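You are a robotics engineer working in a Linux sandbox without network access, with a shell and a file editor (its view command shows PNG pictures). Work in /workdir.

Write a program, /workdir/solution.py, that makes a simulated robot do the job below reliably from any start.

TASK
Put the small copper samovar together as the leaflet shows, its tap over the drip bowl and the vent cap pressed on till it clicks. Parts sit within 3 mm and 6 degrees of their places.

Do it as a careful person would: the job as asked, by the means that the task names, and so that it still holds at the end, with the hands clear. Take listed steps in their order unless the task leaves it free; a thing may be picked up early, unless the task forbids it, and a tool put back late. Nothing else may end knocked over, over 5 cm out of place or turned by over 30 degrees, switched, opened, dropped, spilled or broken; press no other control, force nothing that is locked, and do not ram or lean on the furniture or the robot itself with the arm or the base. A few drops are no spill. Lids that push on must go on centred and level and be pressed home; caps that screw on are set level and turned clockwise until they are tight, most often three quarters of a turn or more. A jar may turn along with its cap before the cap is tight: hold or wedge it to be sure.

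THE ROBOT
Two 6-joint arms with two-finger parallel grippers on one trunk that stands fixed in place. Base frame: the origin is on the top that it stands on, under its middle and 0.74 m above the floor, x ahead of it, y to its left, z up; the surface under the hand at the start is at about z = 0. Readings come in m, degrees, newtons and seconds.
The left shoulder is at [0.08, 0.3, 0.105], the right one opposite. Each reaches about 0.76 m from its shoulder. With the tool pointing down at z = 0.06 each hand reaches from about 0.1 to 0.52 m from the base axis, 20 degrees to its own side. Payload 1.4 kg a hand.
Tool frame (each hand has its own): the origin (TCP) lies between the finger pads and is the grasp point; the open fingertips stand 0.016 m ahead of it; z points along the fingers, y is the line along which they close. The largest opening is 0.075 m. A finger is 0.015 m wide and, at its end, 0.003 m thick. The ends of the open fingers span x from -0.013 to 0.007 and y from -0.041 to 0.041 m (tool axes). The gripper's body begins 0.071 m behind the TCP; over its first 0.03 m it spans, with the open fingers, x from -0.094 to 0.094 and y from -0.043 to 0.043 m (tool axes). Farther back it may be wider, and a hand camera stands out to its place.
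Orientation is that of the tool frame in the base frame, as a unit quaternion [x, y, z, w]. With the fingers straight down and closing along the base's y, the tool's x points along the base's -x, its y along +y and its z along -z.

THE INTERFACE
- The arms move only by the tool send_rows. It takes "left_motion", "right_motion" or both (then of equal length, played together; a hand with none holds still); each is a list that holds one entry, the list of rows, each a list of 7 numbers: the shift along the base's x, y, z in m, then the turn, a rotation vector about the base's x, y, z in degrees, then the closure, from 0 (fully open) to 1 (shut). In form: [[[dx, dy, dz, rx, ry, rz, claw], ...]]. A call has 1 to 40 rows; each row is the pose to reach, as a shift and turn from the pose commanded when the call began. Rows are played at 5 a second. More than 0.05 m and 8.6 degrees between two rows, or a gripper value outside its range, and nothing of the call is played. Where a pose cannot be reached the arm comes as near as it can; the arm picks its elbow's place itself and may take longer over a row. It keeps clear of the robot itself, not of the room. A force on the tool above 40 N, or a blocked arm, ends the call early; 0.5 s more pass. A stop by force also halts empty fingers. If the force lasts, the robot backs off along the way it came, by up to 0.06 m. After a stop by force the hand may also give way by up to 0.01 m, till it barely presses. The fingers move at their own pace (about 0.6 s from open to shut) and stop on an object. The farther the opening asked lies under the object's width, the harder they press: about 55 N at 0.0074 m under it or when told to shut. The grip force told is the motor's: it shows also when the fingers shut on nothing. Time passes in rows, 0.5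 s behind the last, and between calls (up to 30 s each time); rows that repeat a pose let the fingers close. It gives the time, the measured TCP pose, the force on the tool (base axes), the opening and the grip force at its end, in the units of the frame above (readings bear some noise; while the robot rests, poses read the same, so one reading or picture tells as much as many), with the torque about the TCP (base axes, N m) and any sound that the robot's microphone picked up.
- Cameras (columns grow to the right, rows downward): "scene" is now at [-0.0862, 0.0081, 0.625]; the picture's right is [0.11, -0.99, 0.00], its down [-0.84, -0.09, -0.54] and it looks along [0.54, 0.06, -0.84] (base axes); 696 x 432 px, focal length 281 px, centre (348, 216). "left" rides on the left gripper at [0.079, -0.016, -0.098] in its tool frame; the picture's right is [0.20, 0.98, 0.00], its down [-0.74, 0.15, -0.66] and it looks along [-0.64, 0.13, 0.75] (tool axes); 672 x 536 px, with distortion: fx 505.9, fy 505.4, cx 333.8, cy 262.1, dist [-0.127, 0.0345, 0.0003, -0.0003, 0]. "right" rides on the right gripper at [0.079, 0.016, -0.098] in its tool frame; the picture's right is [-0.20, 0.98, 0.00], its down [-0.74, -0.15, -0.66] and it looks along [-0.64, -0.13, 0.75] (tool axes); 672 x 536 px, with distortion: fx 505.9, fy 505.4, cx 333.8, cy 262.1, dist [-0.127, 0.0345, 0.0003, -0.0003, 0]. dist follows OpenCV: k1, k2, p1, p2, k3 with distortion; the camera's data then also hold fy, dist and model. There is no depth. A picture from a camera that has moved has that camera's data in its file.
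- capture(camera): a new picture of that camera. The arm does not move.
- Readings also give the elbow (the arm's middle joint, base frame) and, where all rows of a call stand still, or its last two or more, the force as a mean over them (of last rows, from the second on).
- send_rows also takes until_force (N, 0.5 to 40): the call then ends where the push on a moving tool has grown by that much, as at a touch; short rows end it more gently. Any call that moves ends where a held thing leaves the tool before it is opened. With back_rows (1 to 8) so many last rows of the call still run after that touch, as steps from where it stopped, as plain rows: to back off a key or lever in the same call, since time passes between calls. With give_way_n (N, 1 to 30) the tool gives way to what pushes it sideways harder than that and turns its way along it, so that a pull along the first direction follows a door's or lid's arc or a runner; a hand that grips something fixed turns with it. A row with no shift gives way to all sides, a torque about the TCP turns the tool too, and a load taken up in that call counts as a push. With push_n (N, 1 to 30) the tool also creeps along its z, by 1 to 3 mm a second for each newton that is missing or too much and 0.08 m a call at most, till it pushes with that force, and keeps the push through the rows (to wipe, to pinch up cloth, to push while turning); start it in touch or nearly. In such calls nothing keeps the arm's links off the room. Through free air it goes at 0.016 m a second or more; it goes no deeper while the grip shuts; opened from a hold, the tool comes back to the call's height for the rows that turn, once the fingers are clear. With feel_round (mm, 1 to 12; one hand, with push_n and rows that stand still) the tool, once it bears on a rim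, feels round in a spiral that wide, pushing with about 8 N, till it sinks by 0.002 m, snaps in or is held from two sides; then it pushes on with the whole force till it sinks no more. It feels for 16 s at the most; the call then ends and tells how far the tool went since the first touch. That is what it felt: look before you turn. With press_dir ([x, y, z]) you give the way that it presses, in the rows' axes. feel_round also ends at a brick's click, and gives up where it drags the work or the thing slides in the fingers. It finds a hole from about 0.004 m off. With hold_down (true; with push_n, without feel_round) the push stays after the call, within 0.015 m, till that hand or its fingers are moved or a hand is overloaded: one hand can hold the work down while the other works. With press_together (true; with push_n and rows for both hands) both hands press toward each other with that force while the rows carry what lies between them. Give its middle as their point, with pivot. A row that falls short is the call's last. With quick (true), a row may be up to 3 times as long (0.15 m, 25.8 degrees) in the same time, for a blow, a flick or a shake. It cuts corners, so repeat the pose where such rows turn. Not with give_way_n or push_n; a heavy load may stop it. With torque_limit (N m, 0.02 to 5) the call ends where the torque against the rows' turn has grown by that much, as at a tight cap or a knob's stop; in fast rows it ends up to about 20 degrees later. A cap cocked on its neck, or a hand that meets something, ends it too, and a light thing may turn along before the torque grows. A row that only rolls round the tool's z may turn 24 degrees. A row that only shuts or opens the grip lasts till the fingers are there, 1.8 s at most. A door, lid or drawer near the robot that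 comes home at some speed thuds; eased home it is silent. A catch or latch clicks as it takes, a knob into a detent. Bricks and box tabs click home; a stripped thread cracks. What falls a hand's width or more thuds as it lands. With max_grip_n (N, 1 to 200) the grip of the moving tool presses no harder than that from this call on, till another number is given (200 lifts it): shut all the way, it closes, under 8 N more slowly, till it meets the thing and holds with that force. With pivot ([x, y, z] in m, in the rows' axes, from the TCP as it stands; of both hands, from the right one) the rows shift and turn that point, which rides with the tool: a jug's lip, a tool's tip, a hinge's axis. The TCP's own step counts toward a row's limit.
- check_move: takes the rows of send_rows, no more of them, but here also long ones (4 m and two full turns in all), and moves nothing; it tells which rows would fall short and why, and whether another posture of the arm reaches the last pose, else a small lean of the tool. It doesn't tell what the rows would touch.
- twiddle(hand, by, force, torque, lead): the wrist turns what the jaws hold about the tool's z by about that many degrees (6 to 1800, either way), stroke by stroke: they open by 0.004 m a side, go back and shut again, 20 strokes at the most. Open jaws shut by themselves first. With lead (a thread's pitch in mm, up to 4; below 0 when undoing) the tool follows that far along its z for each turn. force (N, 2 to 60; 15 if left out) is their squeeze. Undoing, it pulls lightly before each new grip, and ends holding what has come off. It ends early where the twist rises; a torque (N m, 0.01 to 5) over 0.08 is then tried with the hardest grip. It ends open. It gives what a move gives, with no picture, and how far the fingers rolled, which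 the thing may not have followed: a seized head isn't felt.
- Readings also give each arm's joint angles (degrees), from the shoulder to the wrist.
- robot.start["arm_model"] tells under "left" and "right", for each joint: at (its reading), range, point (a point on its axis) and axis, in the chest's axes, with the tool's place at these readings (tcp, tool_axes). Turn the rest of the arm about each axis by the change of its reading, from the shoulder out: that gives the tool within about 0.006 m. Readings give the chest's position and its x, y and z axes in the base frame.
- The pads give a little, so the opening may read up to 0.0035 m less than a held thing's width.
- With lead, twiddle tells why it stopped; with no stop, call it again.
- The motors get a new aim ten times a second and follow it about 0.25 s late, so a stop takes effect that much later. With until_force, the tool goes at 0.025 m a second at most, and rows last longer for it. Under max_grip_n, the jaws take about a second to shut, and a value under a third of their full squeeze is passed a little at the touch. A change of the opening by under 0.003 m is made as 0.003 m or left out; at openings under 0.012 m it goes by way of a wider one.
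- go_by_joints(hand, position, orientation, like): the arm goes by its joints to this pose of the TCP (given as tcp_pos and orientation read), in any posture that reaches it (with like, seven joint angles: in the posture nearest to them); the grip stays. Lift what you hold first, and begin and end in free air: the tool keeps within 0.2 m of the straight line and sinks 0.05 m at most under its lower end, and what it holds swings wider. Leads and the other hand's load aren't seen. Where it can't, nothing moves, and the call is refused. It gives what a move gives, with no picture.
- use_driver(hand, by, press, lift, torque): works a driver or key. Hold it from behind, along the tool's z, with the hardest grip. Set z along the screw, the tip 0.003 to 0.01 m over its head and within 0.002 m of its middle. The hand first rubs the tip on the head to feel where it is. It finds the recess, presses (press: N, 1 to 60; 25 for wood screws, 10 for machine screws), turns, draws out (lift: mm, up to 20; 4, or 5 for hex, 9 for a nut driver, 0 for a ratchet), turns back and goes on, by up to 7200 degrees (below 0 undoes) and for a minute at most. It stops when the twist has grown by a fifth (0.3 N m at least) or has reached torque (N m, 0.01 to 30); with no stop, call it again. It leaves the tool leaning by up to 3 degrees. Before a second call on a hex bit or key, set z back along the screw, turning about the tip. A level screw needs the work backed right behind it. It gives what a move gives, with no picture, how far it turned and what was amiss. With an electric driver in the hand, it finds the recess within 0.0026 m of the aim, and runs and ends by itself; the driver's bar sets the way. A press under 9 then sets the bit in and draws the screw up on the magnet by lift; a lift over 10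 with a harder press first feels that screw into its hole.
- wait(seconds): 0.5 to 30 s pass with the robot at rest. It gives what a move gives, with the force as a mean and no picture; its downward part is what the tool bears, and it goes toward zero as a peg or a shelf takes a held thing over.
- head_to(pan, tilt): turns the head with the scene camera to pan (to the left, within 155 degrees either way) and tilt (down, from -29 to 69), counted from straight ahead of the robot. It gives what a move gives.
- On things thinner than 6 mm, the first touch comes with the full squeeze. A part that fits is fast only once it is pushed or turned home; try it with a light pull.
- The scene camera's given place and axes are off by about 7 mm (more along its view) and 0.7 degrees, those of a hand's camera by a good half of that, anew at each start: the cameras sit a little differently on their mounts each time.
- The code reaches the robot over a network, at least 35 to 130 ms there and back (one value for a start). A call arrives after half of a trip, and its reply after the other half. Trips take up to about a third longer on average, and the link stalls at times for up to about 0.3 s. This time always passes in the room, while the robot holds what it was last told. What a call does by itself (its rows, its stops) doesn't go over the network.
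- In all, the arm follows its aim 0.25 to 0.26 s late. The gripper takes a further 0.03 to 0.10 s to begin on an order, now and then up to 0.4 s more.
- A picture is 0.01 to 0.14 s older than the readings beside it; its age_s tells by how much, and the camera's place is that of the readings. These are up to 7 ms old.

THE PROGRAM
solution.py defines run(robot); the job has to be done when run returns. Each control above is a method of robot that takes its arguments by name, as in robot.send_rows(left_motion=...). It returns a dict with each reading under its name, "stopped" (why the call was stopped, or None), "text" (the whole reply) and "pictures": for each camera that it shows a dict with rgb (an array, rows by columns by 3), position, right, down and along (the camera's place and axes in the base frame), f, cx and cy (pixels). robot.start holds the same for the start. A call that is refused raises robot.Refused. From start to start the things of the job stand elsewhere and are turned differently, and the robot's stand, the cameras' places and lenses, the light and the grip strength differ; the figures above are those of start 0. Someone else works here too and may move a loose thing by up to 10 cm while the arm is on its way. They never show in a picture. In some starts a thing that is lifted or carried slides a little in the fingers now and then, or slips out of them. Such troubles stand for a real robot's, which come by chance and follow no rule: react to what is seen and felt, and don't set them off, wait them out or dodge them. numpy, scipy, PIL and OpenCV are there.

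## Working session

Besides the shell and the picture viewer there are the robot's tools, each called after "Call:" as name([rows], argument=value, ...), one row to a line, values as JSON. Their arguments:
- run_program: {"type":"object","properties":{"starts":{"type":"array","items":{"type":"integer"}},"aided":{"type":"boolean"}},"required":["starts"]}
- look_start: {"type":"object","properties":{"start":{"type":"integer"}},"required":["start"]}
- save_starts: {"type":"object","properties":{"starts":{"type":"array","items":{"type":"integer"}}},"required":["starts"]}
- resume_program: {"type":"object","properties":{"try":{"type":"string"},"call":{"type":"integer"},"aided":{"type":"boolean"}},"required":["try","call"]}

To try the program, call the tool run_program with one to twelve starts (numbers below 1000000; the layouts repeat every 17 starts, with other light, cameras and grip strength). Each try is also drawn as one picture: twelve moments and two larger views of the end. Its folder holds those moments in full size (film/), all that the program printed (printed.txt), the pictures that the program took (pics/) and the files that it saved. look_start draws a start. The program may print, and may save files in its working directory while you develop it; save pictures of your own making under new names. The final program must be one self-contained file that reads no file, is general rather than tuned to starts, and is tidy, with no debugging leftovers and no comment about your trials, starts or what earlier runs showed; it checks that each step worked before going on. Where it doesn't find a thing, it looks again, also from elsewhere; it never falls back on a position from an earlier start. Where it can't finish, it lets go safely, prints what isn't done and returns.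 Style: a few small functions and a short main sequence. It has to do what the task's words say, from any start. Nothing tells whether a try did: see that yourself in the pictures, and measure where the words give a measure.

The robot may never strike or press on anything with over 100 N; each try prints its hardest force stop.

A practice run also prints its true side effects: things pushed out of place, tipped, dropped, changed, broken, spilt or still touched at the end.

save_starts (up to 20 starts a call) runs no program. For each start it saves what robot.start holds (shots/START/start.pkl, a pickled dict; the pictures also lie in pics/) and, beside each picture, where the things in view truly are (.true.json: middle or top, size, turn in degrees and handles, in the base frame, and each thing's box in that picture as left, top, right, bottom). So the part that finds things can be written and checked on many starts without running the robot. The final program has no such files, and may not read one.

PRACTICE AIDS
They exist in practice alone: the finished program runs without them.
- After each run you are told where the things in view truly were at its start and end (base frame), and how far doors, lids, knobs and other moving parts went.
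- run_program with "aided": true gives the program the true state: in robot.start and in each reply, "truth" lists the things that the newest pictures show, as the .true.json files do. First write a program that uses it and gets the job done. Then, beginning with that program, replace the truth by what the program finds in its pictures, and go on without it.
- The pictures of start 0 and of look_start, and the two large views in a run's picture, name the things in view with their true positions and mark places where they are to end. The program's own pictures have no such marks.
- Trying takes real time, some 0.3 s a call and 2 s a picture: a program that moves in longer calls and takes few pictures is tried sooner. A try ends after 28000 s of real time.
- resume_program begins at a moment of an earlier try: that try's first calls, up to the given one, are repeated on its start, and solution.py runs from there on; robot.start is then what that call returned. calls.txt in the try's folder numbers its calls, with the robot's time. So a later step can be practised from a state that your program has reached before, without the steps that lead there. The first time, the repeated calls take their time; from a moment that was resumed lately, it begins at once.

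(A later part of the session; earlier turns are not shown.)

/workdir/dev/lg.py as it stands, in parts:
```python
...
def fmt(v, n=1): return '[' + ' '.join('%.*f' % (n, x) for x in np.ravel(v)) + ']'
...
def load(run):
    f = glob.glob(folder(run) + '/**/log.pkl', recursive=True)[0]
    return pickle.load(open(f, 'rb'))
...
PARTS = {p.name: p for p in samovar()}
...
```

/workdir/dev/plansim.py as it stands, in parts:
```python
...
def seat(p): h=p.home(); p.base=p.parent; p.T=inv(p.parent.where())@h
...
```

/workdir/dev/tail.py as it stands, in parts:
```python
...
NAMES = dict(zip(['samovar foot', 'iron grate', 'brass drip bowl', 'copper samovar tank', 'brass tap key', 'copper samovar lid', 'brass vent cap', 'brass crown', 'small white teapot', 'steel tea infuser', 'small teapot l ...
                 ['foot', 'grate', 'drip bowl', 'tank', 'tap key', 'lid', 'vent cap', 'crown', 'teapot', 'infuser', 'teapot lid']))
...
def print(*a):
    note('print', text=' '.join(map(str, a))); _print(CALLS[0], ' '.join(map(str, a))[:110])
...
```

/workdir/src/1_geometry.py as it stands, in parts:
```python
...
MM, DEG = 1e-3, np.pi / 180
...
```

```bash
cd /workdir/dev && cat > bias.py <<'E'
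from lg import *
OFF={'foot':-.040,'tank':-.0262}
def axis(n,t): return np.array(t['centre'][:2])-OFF.get(n,0)*np.array([np.cos((t['yaw']+90)*DEG),np.sin((t['yaw']+90)*DEG)])
R={}; F={}
for d in sorted(sum([glob.glob('/workdir/runs/%s*'%a) for a in sys.argv[1:]],[])):
    L=load(d); last={}; cur=None; et={}
    for e in L:
        n=e[3]
        if e[0]=='call':
            for t in e[4].get('truth') or []: last[NAMES.get(t['name'],t['name'])]=t
            continue
        if e[2]=='>put': cur=n['part']; et={}
        if e[2]=='see' and n['ok'] and n['truth']: et[n['part']]=(n['where'][:2,3]-axis(n['part'],n['truth']))/MM
        if e[2]=='<line_up' and cur in et and PARTS[cur].parent.name in et: keep=et[cur]-et[PARTS[cur].parent.name]
        if e[2]=='<verify':
            p=PARTS[cur]; R.setdefault(cur,[]).append(np.r_[keep,(axis(cur,last[cur])-axis(p.parent.name,last[p.parent.name])-p.seat[:2])/MM])
    for n,p in PARTS.items():
        if n in last and n in R and last['teapot lid']['centre'][2]>.24:
            o=sum([q.seat[:2] for q in (p,p.parent) if q]); F.setdefault(n,[]).append((axis(n,last[n])-axis('foot',last['foot'])-p.seat[:2])/MM)
for n,a in R.items():
    a=np.array(a); f=np.array(F[n]); print('%-10s n%d  e-t held-parent %s sd%s | true on parent %s sd%s | end, from foot %s sd%s max %.1f'%(n,len(a),fmt(a[:,:2].mean(0)),fmt(a[:,:2].std(0)),fmt(a[:,2:].mean(0)),fmt(a[:,2:].std(0)),fmt(f.mean(0)),fmt(f.std(0)),norm(f,axis=1).max()))
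E
python3 bias.py 013 018 019
```

```text
grate      n8  e-t held-parent [0.8 -0.1] sd[0.4 0.6] | true on parent [-0.7 0.2] sd[0.7 0.7] | end, from foot [-0.5 0.2] sd[0.8 0.9] max 1.4
drip bowl  n8  e-t held-parent [0.3 0.2] sd[0.2 1.6] | true on parent [-0.4 0.4] sd[0.5 0.7] | end, from foot [0.0 0.3] sd[0.6 0.7] max 1.4
tank       n8  e-t held-parent [-0.6 0.4] sd[0.7 0.5] | true on parent [-0.2 0.1] sd[0.5 0.3] | end, from foot [0.2 0.0] sd[0.6 0.3] max 1.3
tap key    n8  e-t held-parent [-0.4 0.1] sd[0.3 1.5] | true on parent [0.3 -0.1] sd[0.5 1.8] | end, from foot [0.5 -0.3] sd[0.5 1.2] max 2.2
lid        n8  e-t held-parent [-0.3 -0.2] sd[0.4 0.6] | true on parent [0.7 0.0] sd[0.9 0.6] | end, from foot [0.8 -0.0] sd[0.7 0.8] max 2.0
vent cap   n6  e-t held-parent [-0.5 -0.1] sd[0.4 0.5] | true on parent [-0.0 0.2] sd[0.0 0.7] | end, from foot [0.8 0.2] sd[0.7 1.1] max 2.2
crown      n6  e-t held-parent [-0.3 -0.1] sd[1.0 0.5] | true on parent [0.5 0.2] sd[0.7 0.5] | end, from foot [0.7 0.2] sd[0.5 0.7] max 1.4
teapot     n6  e-t held-parent [-0.0 -0.3] sd[0.4 0.8] | true on parent [0.3 -0.5] sd[0.5 0.5] | end, from foot [1.2 -0.3] sd[0.4 0.5] max 2.2
infuser    n6  e-t held-parent [-0.4 -0.4] sd[0.6 0.5] | true on parent [0.0 0.2] sd[0.6 0.7] | end, from foot [2.0 -0.2] sd[0.8 0.7] max 3.2
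teapot lid n6  e-t held-parent [-1.2 -0.0] sd[0.3 0.4] | true on parent [0.3 -0.2] sd[0.5 0.4] | end, from foot [2.3 -0.3] sd[0.5 0.7] max 3.2
```

```bash
cd /workdir; ls; wc -l src/*.py; cat build.sh; ls dev; ls runs 2>/dev/null | tail -5
```

```text
__pycache__
build.sh
dev
pics
runs
shots
show_true.py
solution.py
src
start0
  203 src/1_geometry.py
  148 src/2_parts.py
  144 src/3_vision.py
   73 src/4_survey.py
  177 src/4_z_arm.py
  142 src/5_belief.py
  185 src/6_plan.py
  195 src/7_eyes.py
  174 src/8_job.py
   12 src/9_main.py
 1453 total
#!/bin/bash
# build.sh [dev files...]: src/*.py + given dev files -> solution.py
cd /workdir; cat src/[0-9]*.py > solution.py; for f in "$@"; do cat dev/$f.py >> solution.py; done; python3 -m py_compile solution.py
aided.py
arm0.py
ba.py
base0.py
best.py
bias.py
cal.pkl
cal0.py
cal1.py
cal2.py
col.py
crop.py
d1.py
d2.py
d3.py
d4.py
d5.py
d6.py
data.py
ed.py
f0.py
f1.py
f2.py
flex.py
flex2.py
furn.py
geo.py
kin.py
lg.py
match.py
models.py
mont.py
moves.py
near.py
o1
o2
obs0.pkl
obs_11.pkl
obs_14.pkl
obs_6.pkl
ov.py
pl.py
plansim.py
poses_bowl.pkl
poses_cap.pkl
poses_crown.pkl
poses_foot.pkl
poses_grate.pkl
poses_infuser.pkl
poses_key.pkl
poses_lid.pkl
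poses_pot.pkl
poses_tank.pkl
poses_top.pkl
pr.py
rep.py
replay.py
sf.sh
shape_bowl.json
shape_cap.json
shape_crown.json
shape_finger.json
shape_foot.json
shape_grate.json
shape_infuser.json
shape_key.json
shape_lid.json
shape_pot.json
shape_tank.json
shape_top.json
shapefit.py
shapes.json
shapes.py
stiff.py
sv.py
t1.py
tail.py
019_start26
019_start28
019_start31
019_start32
019_start33
```

```bash
cd /workdir; cat src/1_geometry.py src/2_parts.py
```

```text
"""Puts the small copper samovar together, in the order of its leaflet.

Every part has a small solid model whose outline is fitted to the pictures. One Kalman filter holds where the parts
are and how far each arm and hand camera lies from its readings. A planner picks the hand, the grip and the way.
Lengths are in m (models in mm), angles in radians, and poses are 4 x 4 matrices in the base frame.
"""
from collections import namedtuple
from itertools import chain, product

import cv2
import numpy as np
from numpy.linalg import inv, norm
from scipy.linalg import block_diag
from scipy.sparse.csgraph import dijkstra
from scipy.spatial import ConvexHull, cKDTree
from scipy.spatial.transform import Rotation

MM, DEG = 1e-3, np.pi / 180
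X, Y, Z = range(3)


class Trouble(Exception):
    """A step did not work out."""


# ---------------------------------------------------------------- poses

def unit(v):
    return v / np.maximum(norm(v, axis=-1, keepdims=True), 1e-12)


def pose(p=(0, 0, 0), R=np.eye(3)):
    T = np.zeros(np.broadcast_shapes(np.shape(p)[:-1], np.shape(R)[:-2]) + (4, 4))
    T[..., :3, :3], T[..., :3, 3], T[..., 3, 3] = R, p, 1
    return T


def shift(x=0., y=0., z=0.):
    return pose(np.stack(np.broadcast_arrays(x, y, z), -1))


def turn(axis, angle):
    T = shift(np.zeros(np.shape(angle)))
    i, j = (axis + 1) % 3, (axis + 2) % 3
    T[..., i, i] = T[..., j, j] = np.cos(angle)
    T[..., j, i], T[..., i, j] = np.sin(angle), -np.sin(angle)
    return T


def apply(T, points):
    return points @ T[..., :3, :3].swapaxes(-1, -2) + T[..., None, :3, 3]


def nudge(step):
    """The pose for a shift and a rotation vector; twist undoes it."""
    return pose(step[..., :3], Rotation.from_rotvec(step[..., 3:]).as_matrix())


def twist(T):
    return np.concatenate([T[..., :3, 3], Rotation.from_matrix(T[..., :3, :3]).as_rotvec()], -1)


def adjoint(T):
    """Carries small twists out of the frame T."""
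    R = T[:3, :3]
    return np.block([[R, np.cross(T[:3, 3], R.T).T], [0 * R, R]])


def spread(mm, degrees):
    """The covariance of a pose, from its standard deviations."""
    return np.diag(np.r_[np.ones(3) * mm * MM, np.ones(3) * degrees * DEG] ** 2)


def yaw_of(T):
    return np.arctan2(T[1, 0] - T[0, 1], T[0, 0] + T[1, 1])


def tilt_of(T):
    return np.arccos(np.clip(T[..., 2, 2], -1, 1))


def upright(T):
    return pose(T[:3, 3]) @ turn(Z, yaw_of(T))


# ---------------------------------------------------------------- solids

def ring(radius, step):
    a = np.linspace(0, 2 * np.pi, max(8, int(2 * np.pi * radius / step)), endpoint=False)
    return np.c_[np.cos(a), np.sin(a), 0 * a]


def between(a, b, step):
    n = max(1, round(norm(b - a) / step))
    return a + np.outer((np.arange(n) + .5) / n, b - a)


class Lathe:
    """A turned solid. Its profile (r, z) runs counterclockwise; a third number says whether that ring shows."""

    def __init__(self, profile, at=(0, 0, 0), axis=(0, 0, 1)):
        self.rz = np.array([p[:2] for p in profile]) * MM
        z = unit(np.array(axis, float))
        x = unit(np.cross([0, 1, 0] if abs(z[1]) < .9 else [0, 0, 1], z))
        self.T = pose(np.array(at) * MM, np.c_[x, np.cross(z, x), z])
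        self.back = inv(self.T)
        self.run = np.diff(self.rz, axis=0)
        self.normal = unit(self.run[:, ::-1] * [1, -1])
        bend = (self.normal[1:] * self.normal[:-1]).sum(1)
        self.shows = [p[2] if len(p) > 2 else b < .82 for p, b in zip(profile[1:], bend)]

    def cloud(self, step):
        rings = np.vstack([self.rz] + [between(a, b, step) for a, b in zip(self.rz, self.rz[1:])])
        return apply(self.T, np.vstack([ring(r, step) * r + [0, 0, z] for r, z in rings]))

    def edges(self, eye, step):
        """Points and directions of the lines that face the eye."""
        e = apply(self.back, eye)[0]
        points, ways = [], []
        for i, (r, z) in enumerate(self.rz[1:-1]):
            u = ring(r, step)
            a, b = (nr * (u @ e - r) + nz * (e[2] - z) > 0 for nr, nz in self.normal[i:i + 2])
            u = u[a | b if self.shows[i] else a ^ b]
            points.append(u * r + [0, 0, z])
            ways.append(u[:, [1, 0, 2]] * [-1, 1, 0])
        for (r, z), (dr, dz), (nr, nz) in zip(self.rz, self.run, self.normal):
            cos = (nr * r + nz * (z - e[2])) / max(nr * norm(e[:2]), 1e-9)
            if nr > .05 and abs(cos) < .97 and np.hypot(dr, dz) > step / 2:
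                for a in np.arctan2(e[1], e[0]) + np.arccos(cos) * np.array([1, -1]):
                    u = np.array([np.cos(a), np.sin(a), 0])
                    start, way = r * u + [0, 0, z], dr * u + [0, 0, dz]
                    points.append(between(start, start + way, step))
                    ways.append(unit(way) + 0 * points[-1])
        return apply(self.T, np.vstack(points)), np.vstack(ways) @ self.T[:3, :3].T

    def hit(self, eye, points):
        """How far along each ray from the eye to a point the solid is first met (1 is at the point)."""
        e = apply(self.back, eye)[0]
        v = (apply(self.back, points) - e)[:, None]
        (nr, nz), (r0, z0) = self.normal.T, self.rz[:-1].T
        k0, k1 = nr * r0 - nz * (e[2] - z0), -nz * v[..., 2]
        a = nr ** 2 * (v[..., :2] ** 2).sum(-1) - k1 ** 2
        b = nr ** 2 * (v[..., :2] @ e[:2]) - k0 * k1
        root = np.sqrt(np.maximum(b * b - a * (nr ** 2 * (e[:2] @ e[:2]) - k0 ** 2), 0))
        t = np.array([-b + root, -b - root]) / np.where(abs(a) < 1e-14, 1e-14, a)
        met = e + t[..., None] * v
        dr, dz = np.hypot(met[..., 0], met[..., 1]) - r0, met[..., 2] - z0
        along = (dr * self.run[:, 0] + dz * self.run[:, 1]) / (self.run ** 2).sum(1)
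        real = (t > 0) & (along >= 0) & (along <= 1) & (abs(nr * dr + nz * dz) < 1e-6)
        return np.where(real, t, np.inf).min((0, 2))


class Block:
    """The convex hull of some corners; one that isn't drawn only hides what lies behind it."""

    def __init__(self, corners, drawn=True):
        hull = ConvexHull(np.array(corners) * MM)
        self.corners, self.faces, self.planes = hull.points, hull.simplices, hull.equations
        self.lines = [(np.delete(face, k), i, j) for i, face in enumerate(self.faces)
                      for k, j in enumerate(hull.neighbors[i])
                      if drawn and i < j and self.planes[i, :3] @ self.planes[j, :3] < .9995]

    def cloud(self, step):
        faces = self.corners[self.faces]
        return np.vstack([self.corners] + [between(a, p, step) for a, b, c in faces for p in between(b, c, step)])

    def edges(self, eye, step):
        front = self.planes @ np.r_[eye, 1] > 0
        points, ways = [np.zeros((0, 3))], [np.zeros((0, 3))]
        for (a, b), i, j in self.lines:
            if front[i] ^ front[j] or front[i] and self.planes[i, :3] @ self.planes[j, :3] < .5:
                points.append(between(self.corners[a], self.corners[b], step))
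                ways.append(unit(self.corners[b] - self.corners[a]) + 0 * points[-1])
        return np.vstack(points), np.vstack(ways)

    def hit(self, eye, points):
        rate = (points - eye) @ self.planes[:, :3].T
        t = -(self.planes @ np.r_[eye, 1]) / np.where(abs(rate) < 1e-12, 1e-12, rate)
        enter, leave = np.where(rate < 0, t, -np.inf).max(1), np.where(rate >= 0, t, np.inf).min(1)
        return np.where((enter < leave) & (enter > 0), enter, np.inf)


def box(xs, ys, zs, drawn=False):
    return Block([(x, y, z) for x in xs for y in ys for z in zs], drawn)


def tube(radius, *path):
    lengths = norm(np.diff(path, axis=0), axis=1)
    return [Lathe([(0, 0), (radius, 0, 0), (radius, n, 0), (0, n)], a, np.subtract(b, a))
            for a, b, n in zip(path, path[1:], lengths)]


def hidden(solids, eye, points):
    limit = 1 - .7 * MM / norm(points - eye, axis=1)
    return np.any([solid.hit(eye, points) < limit for solid in solids], 0)


def cloud(solids, step):
    """Points on the surface, about one in each cube of that size."""
    points = np.vstack([solid.cloud(step) for solid in solids])
    return points[np.unique(np.round(points / step), axis=0, return_index=True)[1]]


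# ---------------------------------------------------------------- the samovar's parts

TRAY_FLOOR, WIDEST = 6 * MM, 75 * MM
HEADINGS = np.arange(24) * 15 * DEG
TURNS = turn(Z, HEADINGS)


class Part:
    """A part's frame stands at the middle of its underside; on the finished samovar all x axes point to the back.

    Its mark is a patch of colour: a tint, a radius and a height. It sits at seat on its parent and first meets it
    entry above that. It is taken across width (for each of the HEADINGS, 0 where it can't be), with the fingertips at
    one of the heights in tips, and it is the same after each 1 / folds of a turn.
    """

    def __init__(self, name, solids, mark, parent=None, seat=(0, 0, 0), entry=0, width=0, tips=(0,),
                 folds=len(HEADINGS), lying=0, snap=0):
        self.name, self.solids, self.parent, self.folds = name, solids, parent, folds
        self.mark = mark[0], mark[1] * MM, mark[2] * MM
        self.seat, self.entry, self.snap = np.array(seat) * MM, entry * MM, snap * MM
        self.widths = np.resize(width, len(HEADINGS)) * MM
        self.gaps = np.minimum(self.widths + 13 * MM, WIDEST)
        self.cloud, self.sparse = cloud(solids, 2.5 * MM), cloud(solids, 12 * MM)
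        self.middle = np.array([0, 0, self.cloud[:, 2].max() / 2])
        self.radius = norm(self.cloud[:, :2], axis=1).max()
        self.turns = TURNS[::len(HEADINGS) // folds]
        pitch, tip = (grid.ravel() for grid in np.meshgrid(np.arange(-30, 81, 10) * DEG, np.array(tips) * MM))
        side = abs(np.sin(pitch)) * MM
        grips = shift(z=tip + side * (6 + 4 * np.cos(pitch))) @ turn(Y, np.pi - pitch) @ shift(z=4 * side - 14 * MM)
        self.grips = TURNS @ grips[:, None]
        self.awkward = ((pitch - 15 * DEG) / (35 * DEG)) ** 2 + (tip > tip[0])
        self.doubt = np.zeros((6, 6))
        self.T, self.base, self.sure, self.flat, self.decoys = None, None, False, False, []
        self.leans = np.r_[[shift()], pose(self.middle) @ TURNS[::4] @ turn(Y, 13 * DEG) @ inv(TURNS[::4])
                           @ pose(-self.middle)]
        self.rests = np.r_[self.leans, TURNS[1:12] if folds == 2 else np.zeros((0, 4, 4))]
        if lying:
            self.rests = np.r_[self.rests, TURNS @ shift(z=lying * MM) @ turn(Y, np.pi / 2) @ pose(-self.middle)]

    def where(self):
        """Its pose T counts from its base: the arm that holds it, the parent that it sits on, or nothing."""
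        return self.base.where() @ self.T if self.base else self.T

    def bounds(self):
        return apply(self.where(), self.middle)[0], self.radius

    @property
    def held(self):
        return self.base not in (None, self.parent)

    @property
    def seated(self):
        return self.base is self.parent

    def home(self):
        """Where it belongs: on its parent as that now stands, and turned like the foot."""
        if not self.parent:
            return upright(self.T)
        under = self.parent.home()
        return pose(apply(self.parent.where() if self.parent.seated else under, self.seat)[0], under[:3, :3])

    def stray(self, mm, degrees, rise=.3, tilt=.2):
        """A covariance for its pose; a turn that can't be seen is left out."""
        return spread(np.r_[mm, mm, rise], np.r_[tilt, tilt, degrees if self.folds < len(HEADINGS) else 0])


def foot_solids():
    return [Lathe([(0, 0), (62, 0), (62, 3.3), (49.2, 3.3), (48, 8.1, 1), (34.2, 14.9, 0), (31.2, 21.8, 0),
                   (31.2, 41.1, 0), (33, 43.4), (25.8, 43.4, 1), (24.3, 41.6, 1), (24.3, 22), (0, 22)]),
            Lathe([(0, 0), (34, 0), (34, 3.3), (20.3, 3.3), (20.3, 9.1), (19.8, 9.1), (17.6, 7.5), (17.6, 3.3),
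                   (0, 3.3)], (-108, 0, 0)),
            box((-50, -85), (-26, 26), (0, 4.8))]


def tank_solids():
    solids = [Lathe([(0, 0), (24.2, 0), (24.2, 5), (44.2, 19.3, 0), (53.4, 35.9, 0), (56.1, 53, 0), (56.1, 79.2),
                     (58.6, 79.2), (58.6, 89.5), (54.9, 89.5), (54.9, 50), (40, 25), (19.8, 25), (19.8, 125.5, 0),
                     (16.7, 127.6, 1), (16.7, 60), (0, 60)]),
              Lathe([(0, 25.3), (9.8, 25.3), (9.8, 45.1), (6.2, 45.1, 1), (5, 43.7, 1), (5, 32), (0, 32)], (-84, 0, 0)),
              *tube(3.9, (-50, 0, 36.1), (-78, 0, 36.1)),
              *tube(3.7, (-90, 0, 33.3), (-101.6, 0, 30.9), (-107.2, 0, 27.9), (-107.2, 0, 16.2))]
    for y in (1, -1):
        solids.append(Lathe([(0, -19), (5.5, -19), (5.5, 19), (0, 19)], (0, 78.9 * y, 76.7), (1, 0, 0)))
        for x in (17, -17):
            solids += tube(2.2, (x, 53 * y, 55.1), (x, 74.6 * y, 59.7), (x, 78.9 * y, 73))
    return solids


def key_solids():
    corners = np.arange(7) * 2 * np.pi / 7
    return [Lathe([(0, 0), (3.6, 0), (4.5, 1.8), (4.5, 14), (8.9, 14), (8.9, 16.9), (3, 19.9), (0, 19.9)]),
            Block([(x, 14.6 * np.sin(a), 30.8 + 12.6 * np.cos(a)) for x in (-2.8, 2.8) for a in corners])]


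def lid_solids():
    knob = [(0, 8), (2.4, 8), (6.7, 15.8, 0), (7, 22.1), (2.8, 26.3), (0, 26.3)]
    return [Lathe([(20.5, 23.4), (20.5, 0), (54, 0), (54, 5.4), (60, 5.4), (60, 8.4), (26, 10.4), (26, 23.4),
                   (20.5, 23.4), (20.5, 0)]),
            Lathe(knob, (0, 47, 0)), Lathe(knob, (0, -47, 0)),
            Lathe([(0, 8), (4, 8), (4, 16.7), (0, 16.7)], (43, 0, 0))]


def teapot_solids():
    return [Lathe([(0, 0), (22, 0), (22, 7.7), (30.6, 15.3, 0), (36.7, 23, 1), (36.6, 31.4, 1), (34, 39.3, 0),
                   (23, 45.3), (23, 51.2, 1), (23, 54.6, 1), (23, 55.4, 0), (19.6, 55.4), (18.5, 54, 0), (18.5, 43.6),
                   (30, 30), (0, 12)]),
            *tube(4.4, (0, 33, 22.3), (0, 49.7, 29.6), (0, 54.3, 45.3), (0, 62, 51.3)),
            *tube(3.9, (0, -28, 41), (0, -51.5, 45.3), (0, -58.9, 40.3), (0, -60.2, 29.5), (0, -55.1, 21.5),
                  (0, -33, 17.4))]


def samovar():
    """The parts in the leaflet's order."""
    foot = Part('foot', foot_solids(), ('warm', 62, 15), folds=1)
    grate = Part('grate', [Lathe([(0, 0), (23, 0), (23, 3.8), (6, 3.8), (6, 20.8), (5, 22), (0, 22)])],
                 ('dark', 23, 4), foot, (0, 0, 22), entry=22, width=12, tips=(8, 13))
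    bowl = Part('drip bowl', [Lathe([(0, 0), (15.8, 0), (15.8, 6.8), (27, 13.4), (27, 25.3), (24.4, 25.3), (24.4, 12.6),
                                     (0, 10)])],
                ('brass', 27, 20), foot, (-108, 0, 4), entry=6, width=54, tips=(10, 15))
    tank = Part('tank', tank_solids(), ('warm', 62, 70), foot, (0, 0, 34), entry=10, width=39.6, tips=(94, 106), folds=1)
    key = Part('tap key', key_solids(), ('brass', 13, 24), tank, (-84, 0, 32), entry=14,
               width=[28, 0, 0, 0, 0, 0, 5.6, 0, 0, 0, 0, 0], tips=(21, 28), folds=2, lying=6)
    lid = Part('lid', lid_solids(), ('warm', 60, 9), tank, (0, 0, 84), entry=44, width=52, tips=(12,), folds=1)
    cap = Part('vent cap', [Lathe([(0, 0), (7.6, 0), (7.6, 13.8), (3, 18), (0, 18)])],
               ('brass', 8, 11), lid, (43, 0, 9), entry=8, width=15.2, tips=(4, 7), lying=7.6, snap=3)
    crown = Part('crown', [Lathe([(16.2, 28), (16.2, 20), (21.4, 20), (21.4, 0), (25.8, 0), (25.8, 20, 0), (29.8, 26),
                                  (29.8, 35.9), (24.8, 35.9), (23, 33.8), (23, 28), (16.2, 28), (16.2, 20)])],
                 ('brass', 32, 24), tank, (0, 0, 108), entry=20, width=59.6, tips=(20, 25))
    teapot = Part('teapot', teapot_solids(), ('pale', 37, 35),
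                  crown, (0, 0, 28), entry=8, width=46, tips=(46.5,), folds=1)
    infuser = Part('infuser', [Lathe([(0, 0), (17.1, 0), (17.8, .6), (17.8, 29.4), (23, 29.4), (23, 38.4), (16, 38.4),
                                      (14.8, 36.2), (14.8, 2.7), (0, 2.7)])],
                   ('pale', 23, 33), teapot, (0, 0, 26), entry=30, width=46, tips=(30.5,))
    top = Part('teapot lid', [Lathe([(0, 0), (13.5, 0), (13.5, 5.6), (23, 5.6), (23, 7.6), (5.8, 13), (6.8, 22.5),
                                     (3.9, 25.5), (0, 25.5)])],
               ('blue', 7, 19), infuser, (0, 0, 33), entry=6, width=13.6, tips=(13,))
    return [foot, grate, bowl, tank, key, lid, cap, crown, teapot, infuser, top]


def furniture():
    """The tray's rim, the wooden block on it, and the ledge with the leaflet, from the tray's middle."""
    rim = [box((x - 4, x + 4), (-310, 310), (0, 15)) for x in (-161, 161)]
    rim += [box((-165, 165), (y - 4, y + 4), (0, 15)) for y in (-306, 306)]
    leaflet = Block([(x, y, z) for x, z in ((225, 60), (245, 60), (420, 325)) for y in (-260, 260)])
    return np.vstack([cloud(rim + [box((-129, -91), (-144, -107), (0, 21))], 3 * MM),
                      cloud([box((205, 260), (-600, 600), (0, 65)), leaflet], 12 * MM)])
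```

```bash
cd /workdir; cat src/3_vision.py src/4_survey.py src/4_z_arm.py
```

```text
# ---------------------------------------------------------------- fitting models to pictures

# The share of an outline that meets edges, the log odds for that, the pose, what the edges tell of it, the turn taken.
Fit = namedtuple('Fit', 'score merit T told turn')


class View:
    """A picture with its lens and its edges."""
    COUNT, SHARP, WORTH = 60, .7, 2

    def __init__(self, picture):
        self.rgb = np.asarray(picture['rgb'], np.float32)
        self.size = np.array(self.rgb.shape[1::-1])
        self.f = np.array([picture['f'], picture.get('fy', picture['f'])])
        self.centre = np.array([picture['cx'], picture['cy']])
        self.dist = np.array(picture.get('dist', np.zeros(5)), float)
        axes = np.c_[picture['right'], picture['down'], picture['along']]
        self.T = pose(picture['position'], Rotation.from_matrix(axes).as_matrix())
        smooth = cv2.GaussianBlur(16 * np.sqrt(self.rgb + 10), (0, 0), .8)
        self.gx, self.gy = cv2.Sobel(smooth, -1, 1, 0, scale=.125), cv2.Sobel(smooth, -1, 0, 1, scale=.125)
        self.bearings = np.array([self.evidence(a) for a in np.arange(8) * np.pi / 8])

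    def evidence(self, angle):
        """A half-size map of the edges that face this way, less what clutter alone would give."""
        c, s = np.float32([np.cos(angle), np.sin(angle)])
        across, along = norm(c * self.gx + s * self.gy, axis=-1), norm(c * self.gy - s * self.gx, axis=-1)
        edges = cv2.pyrDown(cv2.dilate(self.sureness(across, along), np.ones((3, 3))))
        return edges - .6 * cv2.blur(edges, (15, 15))

    @staticmethod
    def sureness(across, along):
        clean = np.maximum(across - 2 * along, 0) ** 2
        return clean / (clean + 9)

    def project(self, points):
        x, y = (points[:, :2] / np.maximum(points[:, 2:], .01)).T
        k1, k2, p1, p2, k3 = self.dist
        r2 = np.minimum(x * x + y * y, 1.5)
        g = 1 + r2 * (k1 + r2 * (k2 + r2 * k3)) + 2 * (p1 * y + p2 * x)
        return np.c_[x * g + p2 * r2, y * g + p1 * r2] * self.f + self.centre

    def shows(self, points):
        px = self.project(points)
        return ((px > 3) & (px < self.size - 4)).all(1) & (points[:, 2] > .02)

    def outline(self, solids, T, screens=(), gap=4):
        """The visible lines of solids at T (camera frame), as points and directions about gap pixels apart."""
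        eye = inv(T)[:3, 3]
        points, ways = (np.vstack(x) for x in zip(*(s.edges(eye, gap * norm(eye) / self.f[0]) for s in solids)))
        keep = self.shows(apply(T, points))
        for others, at in [(solids, T), *screens]:
            back = inv(at)
            keep[keep] = ~hidden(others, back[:3, 3], apply(back @ T, points[keep]))
        return points[keep], ways[keep]

    def trace(self, T, points, ways):
        """The pixels of outline points, and the normals there."""
        px = self.project(apply(T, points))
        tangent = unit(self.project(apply(T, points + 1e-4 * ways)) - px)
        return px, tangent[:, ::-1] * [1, -1]

    def rates(self, T, points, normals):
        """How many pixels the points move along their normals for a twist of the solid."""
        seen = apply(T, points)
        g = normals * self.f / seen[:, 2:]
        g = np.c_[g, -(g * seen[:, :2]).sum(1) / seen[:, 2]] @ T[:3, :3]
        return np.c_[g, np.cross(points, g)]

    def snap(self, px, normals, sigma):
        """The way along each normal to the likeliest edge, and a weight for it."""
        steps = np.arange(-int(2.5 * sigma + 2), int(2.5 * sigma + 2) + 1)
        at = np.float32(px[:, None] + steps[:, None] * normals[:, None])
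        gx, gy = (cv2.remap(g, at[..., 0], at[..., 1], cv2.INTER_LINEAR) for g in (self.gx, self.gy))
        nx, ny = normals.T[..., None, None]
        across, along = norm(gx * nx + gy * ny, axis=-1), norm(gy * nx - gx * ny, axis=-1)
        a, b, c = across[:, :-2], across[:, 1:-1], across[:, 2:]
        way = steps[1:-1] + np.clip(.5 * (a - c) / np.minimum(a - 2 * b + c, -1e-6), -1, 1)
        weight = ((b >= a) & (b > c)) * self.sureness(b, along[:, 1:-1]) * np.exp(-.5 * (way / sigma) ** 2)
        best = np.arange(len(px)), weight.argmax(1)
        return way[best], weight[best]

    def slide(self, px, normals, reach):
        """How well an outline meets the edges for each shift within reach pixels, and those shifts."""
        r = int(reach / 2) + 1
        maps = np.pad(self.bearings, ((0, 0), (r, r), (r, r)))
        facing = np.round(np.arctan2(normals[:, 1], normals[:, 0]) * 8 / np.pi).astype(int) % 8
        total = sum(maps[k, v:v + 2 * r + 1, u:u + 2 * r + 1] for (u, v), k in zip(np.int32(px / 2 + .5), facing))
        return total / (len(px) + 10), 2 * np.stack(np.meshgrid(*[np.arange(-r, r + 1)] * 2), -1)

    def refine(self, solids, T, guess, stiffness, screens):
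        """Pulls the outline onto the edges, against a spring toward the guess. Near points count as one."""
        for i, sigma in enumerate((3, 3, 2, 2, 1.3, 1.3, 1, 1)):
            if i % 3 == 0:
                points, ways = self.outline(solids, T, screens)
            if len(points) < 15:
                return Fit(0., -np.inf, T, 0 * stiffness, None)
            px, normals = self.trace(T, points, ways)
            way, weight = self.snap(px, normals, sigma)
            J, count = self.rates(T, points, normals), 1 / (1 / len(points) + 1 / self.COUNT)
            pull = J.T * weight * count / len(points) / (self.SHARP * sigma) ** 2
            T = T @ nudge(np.linalg.solve(pull @ J + stiffness, pull @ way - stiffness @ twist(inv(guess) @ T)))
        score, miss = weight.sum() / (len(weight) + 5), twist(inv(guess) @ T)
        return Fit(score, self.WORTH * count * (score - .3) - miss @ stiffness @ miss / 2, T, pull @ J, None)

    def hunches(self, solids, middle, guess, cov, screens):
        """Rough poses at which the outline meets edges, each with a score."""
        seen = apply(guess, middle)[0]
        ray, far = unit(seen) @ guess[:3, :3], norm(seen)
        J = np.r_[self.rates(guess, np.array([middle, middle]), np.eye(2)), [np.r_[ray, np.cross(middle, ray)]]]
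        S = J @ cov @ J.T
        gain, layers = cov @ J.T @ inv(S), int(50 * S[2, 2] ** .5 / far + .5)
        rarity = inv(S + np.diag([2, 2, (.02 * far) ** 2]))
        for depth in np.arange(-layers, layers + 1) * .04 * far:
            T = guess @ nudge(gain @ [0, 0, depth])
            points, ways = self.outline(solids, T, screens, 6)
            if len(points) >= 10:
                score, moves = self.slide(*self.trace(T, points, ways), 3.5 * max(S[0, 0], S[1, 1]) ** .5 + 2)
                moves = np.dstack([moves, np.full(score.shape, depth)])
                score = score - .004 * (moves @ rarity * moves).sum(-1)
                peaks = score >= cv2.dilate(score, np.ones((5, 5)))
                for k in np.argsort(-score[peaks])[:3]:
                    yield score[peaks][k], guess @ nudge(gain @ moves[peaks][k])

    def facing(self, solids, T, screens):
        """The turn about its axis at which the smaller solids on a body meet edges best, and by what margin."""
        turns, scores = turn(Z, np.arange(90) * 4 * DEG), []
        for other in T @ turns:
            points, ways = self.outline(solids[1:], other, [*screens, (solids[:1], T)], 3)
            scores.append((self.snap(*self.trace(other, points, ways), 2)[1] - .35).sum() if len(points) else 0)
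        best = np.argmax(scores)
        return turns[best], scores[best] - np.roll(scores, -best)[6:-5].max()

    def locate(self, solids, middle, guess, cov, screens=(), turns=np.eye(4)[None], tries=4):
        """The best fit near the guess, or near the guess after one of the turns; with the turn that it took."""
        found = []
        for other in turns:
            back = adjoint(inv(other))
            start, doubt = guess @ other, back @ cov @ back.T
            found += [(score, T, start, inv(doubt), other)
                      for score, T in self.hunches(solids, middle, start, doubt, screens)]
        found = [(1, guess, guess, inv(cov), np.eye(4))] + sorted(found, key=lambda f: -f[0])[:tries]
        return max([self.refine(solids, *f[1:4], screens)._replace(turn=f[4]) for f in found], key=lambda f: f.merit)


# ---------------------------------------------------------------- searching by colour

CELL = 2.5 * MM
GRID = np.stack(np.meshgrid(np.arange(-.02, .64, CELL), np.arange(-.75, .75, CELL), [0.], indexing='ij'), -1)[:, :, 0]
TRAY_SIZE, TRAY_SHADE, TABLE_REACH = np.array([.33, .62]), np.array([-.8, -.51, -.54]), .53


def ramp(value, zero, one):
    return np.clip((value - zero) / (one - zero), 0, 1)


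class Survey:
    """The tints in an eye's last picture, laid out over the table."""

    def __init__(self, eye, tray=None):
        self.view, self.back = eye.view, inv(eye.camera(eye.error))
        logs = np.log(cv2.GaussianBlur(self.view.rgb, (0, 0), .6) + 8)
        ground = self.lay_out(logs, 12 * MM)
        self.tray = self.find_tray(ground) if tray is None else tray
        local = apply(inv(self.tray), GRID)[..., :2]
        self.on_table = (local[..., 0] < .21) & (abs(local[..., 1]) < TABLE_REACH)
        shade = (abs(local) < TRAY_SIZE / 2).all(-1)[..., None] * TRAY_SHADE
        ground = (ground - shade)[self.on_table & (ground[..., 0] > 0)]
        r, g, b = np.float32(logs - np.median(ground if len(ground) else logs[0], 0)).transpose(2, 0, 1)
        bright, warm, green = (r + g + b) / 3, r - b, g - (r + b) / 2
        plain = ramp(green, .1, .05)
        self.tints = {'warm': ramp(warm, .25, .5), 'brass': ramp(warm, .15, .4) * ramp(green, .08, .14),
                      'blue': plain * ramp(warm, -.2, -.4),
                      'pale': plain * ramp(warm, -.02, -.08) * ramp(bright, -1.1, -.65),
                      'dark': plain * ramp(abs(warm), .2, .1) * ramp(bright, -.35, -.6)}

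    def lay_out(self, image, height):
        seen = apply(self.back, GRID.reshape(-1, 3) + [0, 0, height])
        px = np.where(self.view.shows(seen)[:, None], self.view.project(seen), -9).reshape(len(GRID), -1, 2)
        return cv2.remap(image, np.float32(px), None, cv2.INTER_LINEAR)

    @staticmethod
    def find_tray(ground):
        ground = ground - np.median(ground[ground[..., 0] > 0], 0)
        green = cv2.morphologyEx(np.uint8(ground[..., 1:].min(-1) - ground[..., 0] > .13), cv2.MORPH_OPEN, np.ones((7, 7)))
        count, labels, stats, _ = cv2.connectedComponentsWithStats(green)
        if count < 2:
            raise Trouble('the tray is nowhere to be seen')
        middle, _, angle = cv2.minAreaRect(np.int32(np.argwhere(labels == 1 + stats[1:, 4].argmax())))
        return pose(GRID[0, 0] + CELL * np.r_[middle, 0]) @ turn(Z, ((angle + 45) % 90 - 45) * DEG)

    def cover(self, points, radii, tints=None):
        """Leaves balls of those radii round the points out of the search for those tints, or for all."""
        seen, mask = apply(self.back, points), np.ones(self.view.size[::-1], np.uint8)
        sizes = radii * self.view.f[0] * norm(seen, axis=1) / np.maximum(seen[:, 2], .05) ** 2
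        for px, size in zip(self.view.project(seen)[seen[:, 2] > .05], sizes[seen[:, 2] > .05]):
            cv2.circle(mask, (round(px[0]), round(px[1])), int(size + 1), 0, -1)
        for tint in tints or self.tints:
            self.tints[tint] *= mask

    def blobs(self, part, count):
        """The best places for the part by its tint: how well each stands out, and where it is."""
        tint, radius, height = part.mark
        plan = self.lay_out(self.tints[tint], height + TRAY_FLOOR / 2)
        near, far = (cv2.GaussianBlur(plan, (0, 0), k * radius / CELL) for k in (.55, 1.1))
        score = 2 * (near - far)
        peaks = (score >= cv2.dilate(score, np.ones((int(radius / CELL) * 2 + 1,) * 2)))
        peaks &= self.on_table & (score > .2)
        return [(score[peaks][k], GRID[peaks][k]) for k in np.argsort(-score[peaks])[:count]]

    def tinted(self, part, T):
        """How much of the part's tint shows where it would be at T (camera frame)."""
        tint, radius, height = part.mark
        disc = np.vstack([ring(r, radius / 4) * r for r in radius * np.array([.25, .55, .85])])
        px = self.view.project(apply(T, np.array([0, 0, height])) + disc @ self.back[:3, :3].T)
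        return cv2.remap(self.tints[tint], np.float32(px[None]), None, cv2.INTER_LINEAR).mean()


# ---------------------------------------------------------------- the robot

LOW, HIGH = np.array([[-148, -88, 28, -88, -75, -118], [148, 118, 175, 88, 75, 118]]) * DEG
FINGER = [(12.7, -6, 5.9, .1, 2.8), (-14.3, -26.9, 6, .1, 7.5), (-49, -57.4, 7, 5.7, 21.2), (-71, -75, 8, 2, 24)]
TRUNK = [Lathe([(0, 0), (55, 0), (55, 20), (35, 70), (0, 70)]), *tube(30, (0, 0, 0), (-150, 0, 600))]
PEDESTAL = [Lathe([(0, 0), (55, 0), (55, 150), (0, 150)]), box((-40, 40), (-105, 105), (0, 12))]


def finger_solids(gap):
    """Both fingers in the tool frame; FINGER lists cross sections as z, x from and to, y from and to."""
    return [Block([(x, side * (y + gap / MM / 2), z) for z, *span in sections for x in span[:2] for y in span[2:]])
            for side in (1, -1) for sections in (FINGER[:2], FINGER[1:])]


def hand_balls(gap, side):
    """Centres and radii of balls that fill the fingers, and with some margin the gripper and its camera."""
    balls = [(x, y, -91, 26, 0) for x in (-76, -40, -4) for y in (-42, 0, 42)]
    balls += [(-44, 0, -125, 45, 0), (-44, 0, -166, 45, 0), (25, 0, -115, 24, 0), (55, 8 * side, -108, 24, 0),
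              (82, 16 * side, -103, 27, 0)]
    for z in (14, 9, 3, -4, -13, -24, -38, -54):
        x0, x1, y0, y1 = (np.interp(-z, [-s[0] for s in FINGER], [s[k] for s in FINGER]) for k in range(1, 5))
        r = (y1 - y0) / 2
        balls += [(x, way * (y0 + r), z, r, way) for x in np.linspace(x0 + r, x1 - r, 4) for way in (1, -1)]
    balls = np.array(balls)
    return balls[:, :3] * MM + np.multiply.outer(gap, balls[:, 4:] * [0, .5, 0]), balls[:, 3] * MM


def rates(function, error):
    """How the pose that the function gives twists with each entry of the error."""
    return twist(inv(function(error)) @ function(error + 1e-6 * np.eye(len(error)))).T / 1e-6


class Head:
    """The scene camera, and how far it lies from its given place."""

    def __init__(self, robot):
        self.robot, self.error, self.doubt = robot, np.zeros(6), spread(np.r_[5, 5, 9], .6)

    def picture(self):
        self.view = View(self.robot.capture(camera='scene')['pictures']['scene'])

    def camera(self, error):
        return self.view.T @ nudge(error)


class Arm:
    """An arm with its gripper and camera.

    Its error holds the joints' zero offsets and twists of the tool (a drift that changes with the posture), of the
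    camera's mount and of the arm's stand.
    """
    DRIFT = spread(.5, .12)

    def __init__(self, robot, name):
        self.robot, self.name, self.side = robot, name, -1 if name == 'left' else 1
        self.base = shift(*robot.start['arm_model'][name]['point'][0][:2])
        self.error = np.zeros(24)
        self.doubt = block_diag(np.diag(np.r_[1.2, .8, .8, 3.5, 1.5, 2] * DEG) ** 2, self.DRIFT,
                                spread(np.r_[4, 4, 5], .3), spread(np.r_[8, 4, 4], np.r_[.4, .8, .4]))
        self.note(robot.start)
        self.aim, self.gap, self.load, self.span, self.way_out = self.reading, WIDEST, None, 0, None
        self.mount = inv(self.reading) @ View(robot.start['pictures'][name]).T
        self.q_seen = self.q

    def note(self, reply):
        self.reply, self.opening = reply, reply[self.name + '_opening']
        self.reading = pose(reply[self.name + '_tcp_pos'],
                            Rotation.from_quat(reply[self.name + '_orientation']).as_matrix())
        self.q = self.solve(self.reading)

    def frames(self, q):
        """The poses of the upper arm, the forearm, the wrist and the tool."""
        upper = self.base @ turn(Z, q[..., 0]) @ shift(.02, 0, .105) @ turn(Y, q[..., 1])
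        fore = upper @ shift(z=.264) @ turn(Y, q[..., 2])
        wrist = fore @ shift(-.06, 0, .245) @ turn(Y, q[..., 3])
        return upper, fore, wrist, wrist @ shift(z=.074) @ turn(X, q[..., 4]) @ turn(Z, q[..., 5]) @ shift(.044, 0, .1663)

    def solve(self, T):
        """The joint angles for a tool pose; where it is too far off, the elbow comes out below its range."""
        W = inv(self.base) @ T @ shift(-.044, 0, -.1663)
        yaw = np.arctan2(W[..., 1, 3], W[..., 0, 3])
        W = turn(Z, -yaw) @ W
        lean = np.arctan2(W[..., 0, 2], W[..., 2, 2]) % (2 * np.pi)
        r, z = W[..., 0, 3] - .02 - .074 * np.sin(lean), W[..., 2, 3] - .105 - .074 * np.cos(lean)
        upper, fore = .264, np.hypot(.06, .245)
        bend = np.arccos(np.clip((r * r + z * z - upper ** 2 - fore ** 2) / (2 * upper * fore), -1, 1))
        shoulder = np.arctan2(r, z) - np.arctan2(fore * np.sin(bend), upper + fore * np.cos(bend))
        elbow = bend + np.arctan2(.06, .245)
        return np.stack([yaw, shoulder, elbow, lean - shoulder - elbow, -np.arcsin(np.clip(W[..., 1, 2], -1, 1)),
                         np.arctan2(W[..., 1, 0], W[..., 1, 1])], -1)

    def tool(self, error=None, q=None):
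        """Where the tool truly is."""
        error, q = self.error if error is None else error, self.q if q is None else q
        stand = self.base @ nudge(error[..., 18:]) @ inv(self.base)
        return stand @ self.frames(q + error[..., :6])[3] @ nudge(error[..., 6:12])

    where = tool

    def joints(self, T):
        """The joint readings at which the tool truly is at T."""
        stand = self.base @ nudge(self.error[18:]) @ inv(self.base)
        return self.solve(inv(stand) @ T @ inv(nudge(self.error[6:12]))) - self.error[:6]

    def camera(self, error):
        return self.tool(error) @ self.mount @ nudge(error[..., 12:18])

    def picture(self):
        self.view = View(self.robot.capture(camera=self.name)['pictures'][self.name])
        self.q = self.solve(pose(self.reading[:3, 3], (self.view.T @ inv(self.mount))[:3, :3]))

    def balls(self, q, gap):
        """Centres and radii of balls round the hand and the links, and the hand's distance from the upper arm."""
        upper, fore, wrist, _ = self.frames(q + self.error[:6])
        centres, radii = hand_balls(gap, self.side)
        centres = apply(self.tool(q=q), centres)
        local = apply(inv(upper), centres)
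        local[..., 2] -= np.clip(local[..., 2], 0, .264)
        links = [apply(fore, np.array([[0, 0, 0], [-.04, 0, .06], [-.06, 0, .12], [-.06, 0, .18], [-.06, 0, .245]])),
                 apply(wrist, np.array([[.04, 0, .074]])), apply(upper, np.array([[0, 0, .15], [0, 0, .21]]))]
        return (np.concatenate([centres, *links], -2), np.r_[radii, [.05] * 8],
                (norm(local, axis=-1) - radii).min(-1) - .05)

    def play(self, poses, rest=1, **options):
        """Sends the tool through poses as the readings count them."""
        claw = float(np.clip(1 - self.gap / WIDEST, 0, 1))
        poses = [*poses, *[poses[-1]] * rest]
        for first in range(0, len(poses), 20):
            part = np.array(poses[first:first + 20])
            rows = np.c_[part[:, :3, 3] - self.aim[:3, 3], twist(part @ inv(self.aim))[:, 3:] / DEG, [claw] * len(part)]
            self.note(self.robot.send_rows(**{self.name + '_motion': [rows.tolist()]}, **options))
            self.aim = part[-1]
            if self.reply['stopped']:
                self.aim = self.reading
                raise Trouble(self.reply['stopped'])
            if 'out of reach' in self.reply['text'] and norm((self.aim - self.reading)[:3, 3]) > .02:
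                self.aim = self.reading
                raise Trouble(f'the {self.name} arm fell short')

    def swing(self, *postures):
        """Goes straight in the joints from one posture to the next."""
        if norm((self.aim - self.reading)[:3, 3]) > 9 * MM:
            self.aim = self.reading
        poses, last = [], self.solve(self.aim)
        for q in postures:
            way = self.frames(np.linspace(last, q, 50))[3]
            steps = twist(inv(way[:-1]) @ way[1:])
            rows = int(49 * max(norm(steps[:, :3], axis=1).max() / .04, norm(steps[:, 3:], axis=1).max() / .13)) + 1
            poses += [*self.frames(np.linspace(last, q, rows + 1)[1:])[3], way[-1]]
            last = q
        self.play(poses, rest=2)

    def steer(self, T, step=.02, **options):
        """Takes the tool straight to where it truly is at T, allowing for how far it now lags its aim."""
        want = self.frames(self.joints(T))[3]
        way = np.r_[want[:3, 3] - self.reading[:3, 3], twist(want @ inv(self.frames(self.q)[3]))[3:]]
        rows = int(max(norm(way[:3]) / step, norm(way[3:]) / .1)) + 1
        moves = nudge(np.linspace(0 * way, way, rows + 1)[1:])
        self.play(pose(self.aim[:3, 3] + moves[:, :3, 3], moves[:, :3, :3] @ self.aim[:3, :3]), **options)

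    def move(self, way, **options):
        self.steer(pose(way) @ self.tool(), **options)

    def withdraw(self):
        """Leaves a tight place in a straight line."""
        T, self.way_out = self.way_out, None
        if T is not None:
            self.steer(T, step=.015)

    def holds(self):
        return abs(self.opening + 1.5 * MM - self.span) < 3.5 * MM

    def grip(self, gap, **options):
        self.gap = gap
        self.play([self.aim], rest=2, **options)
```

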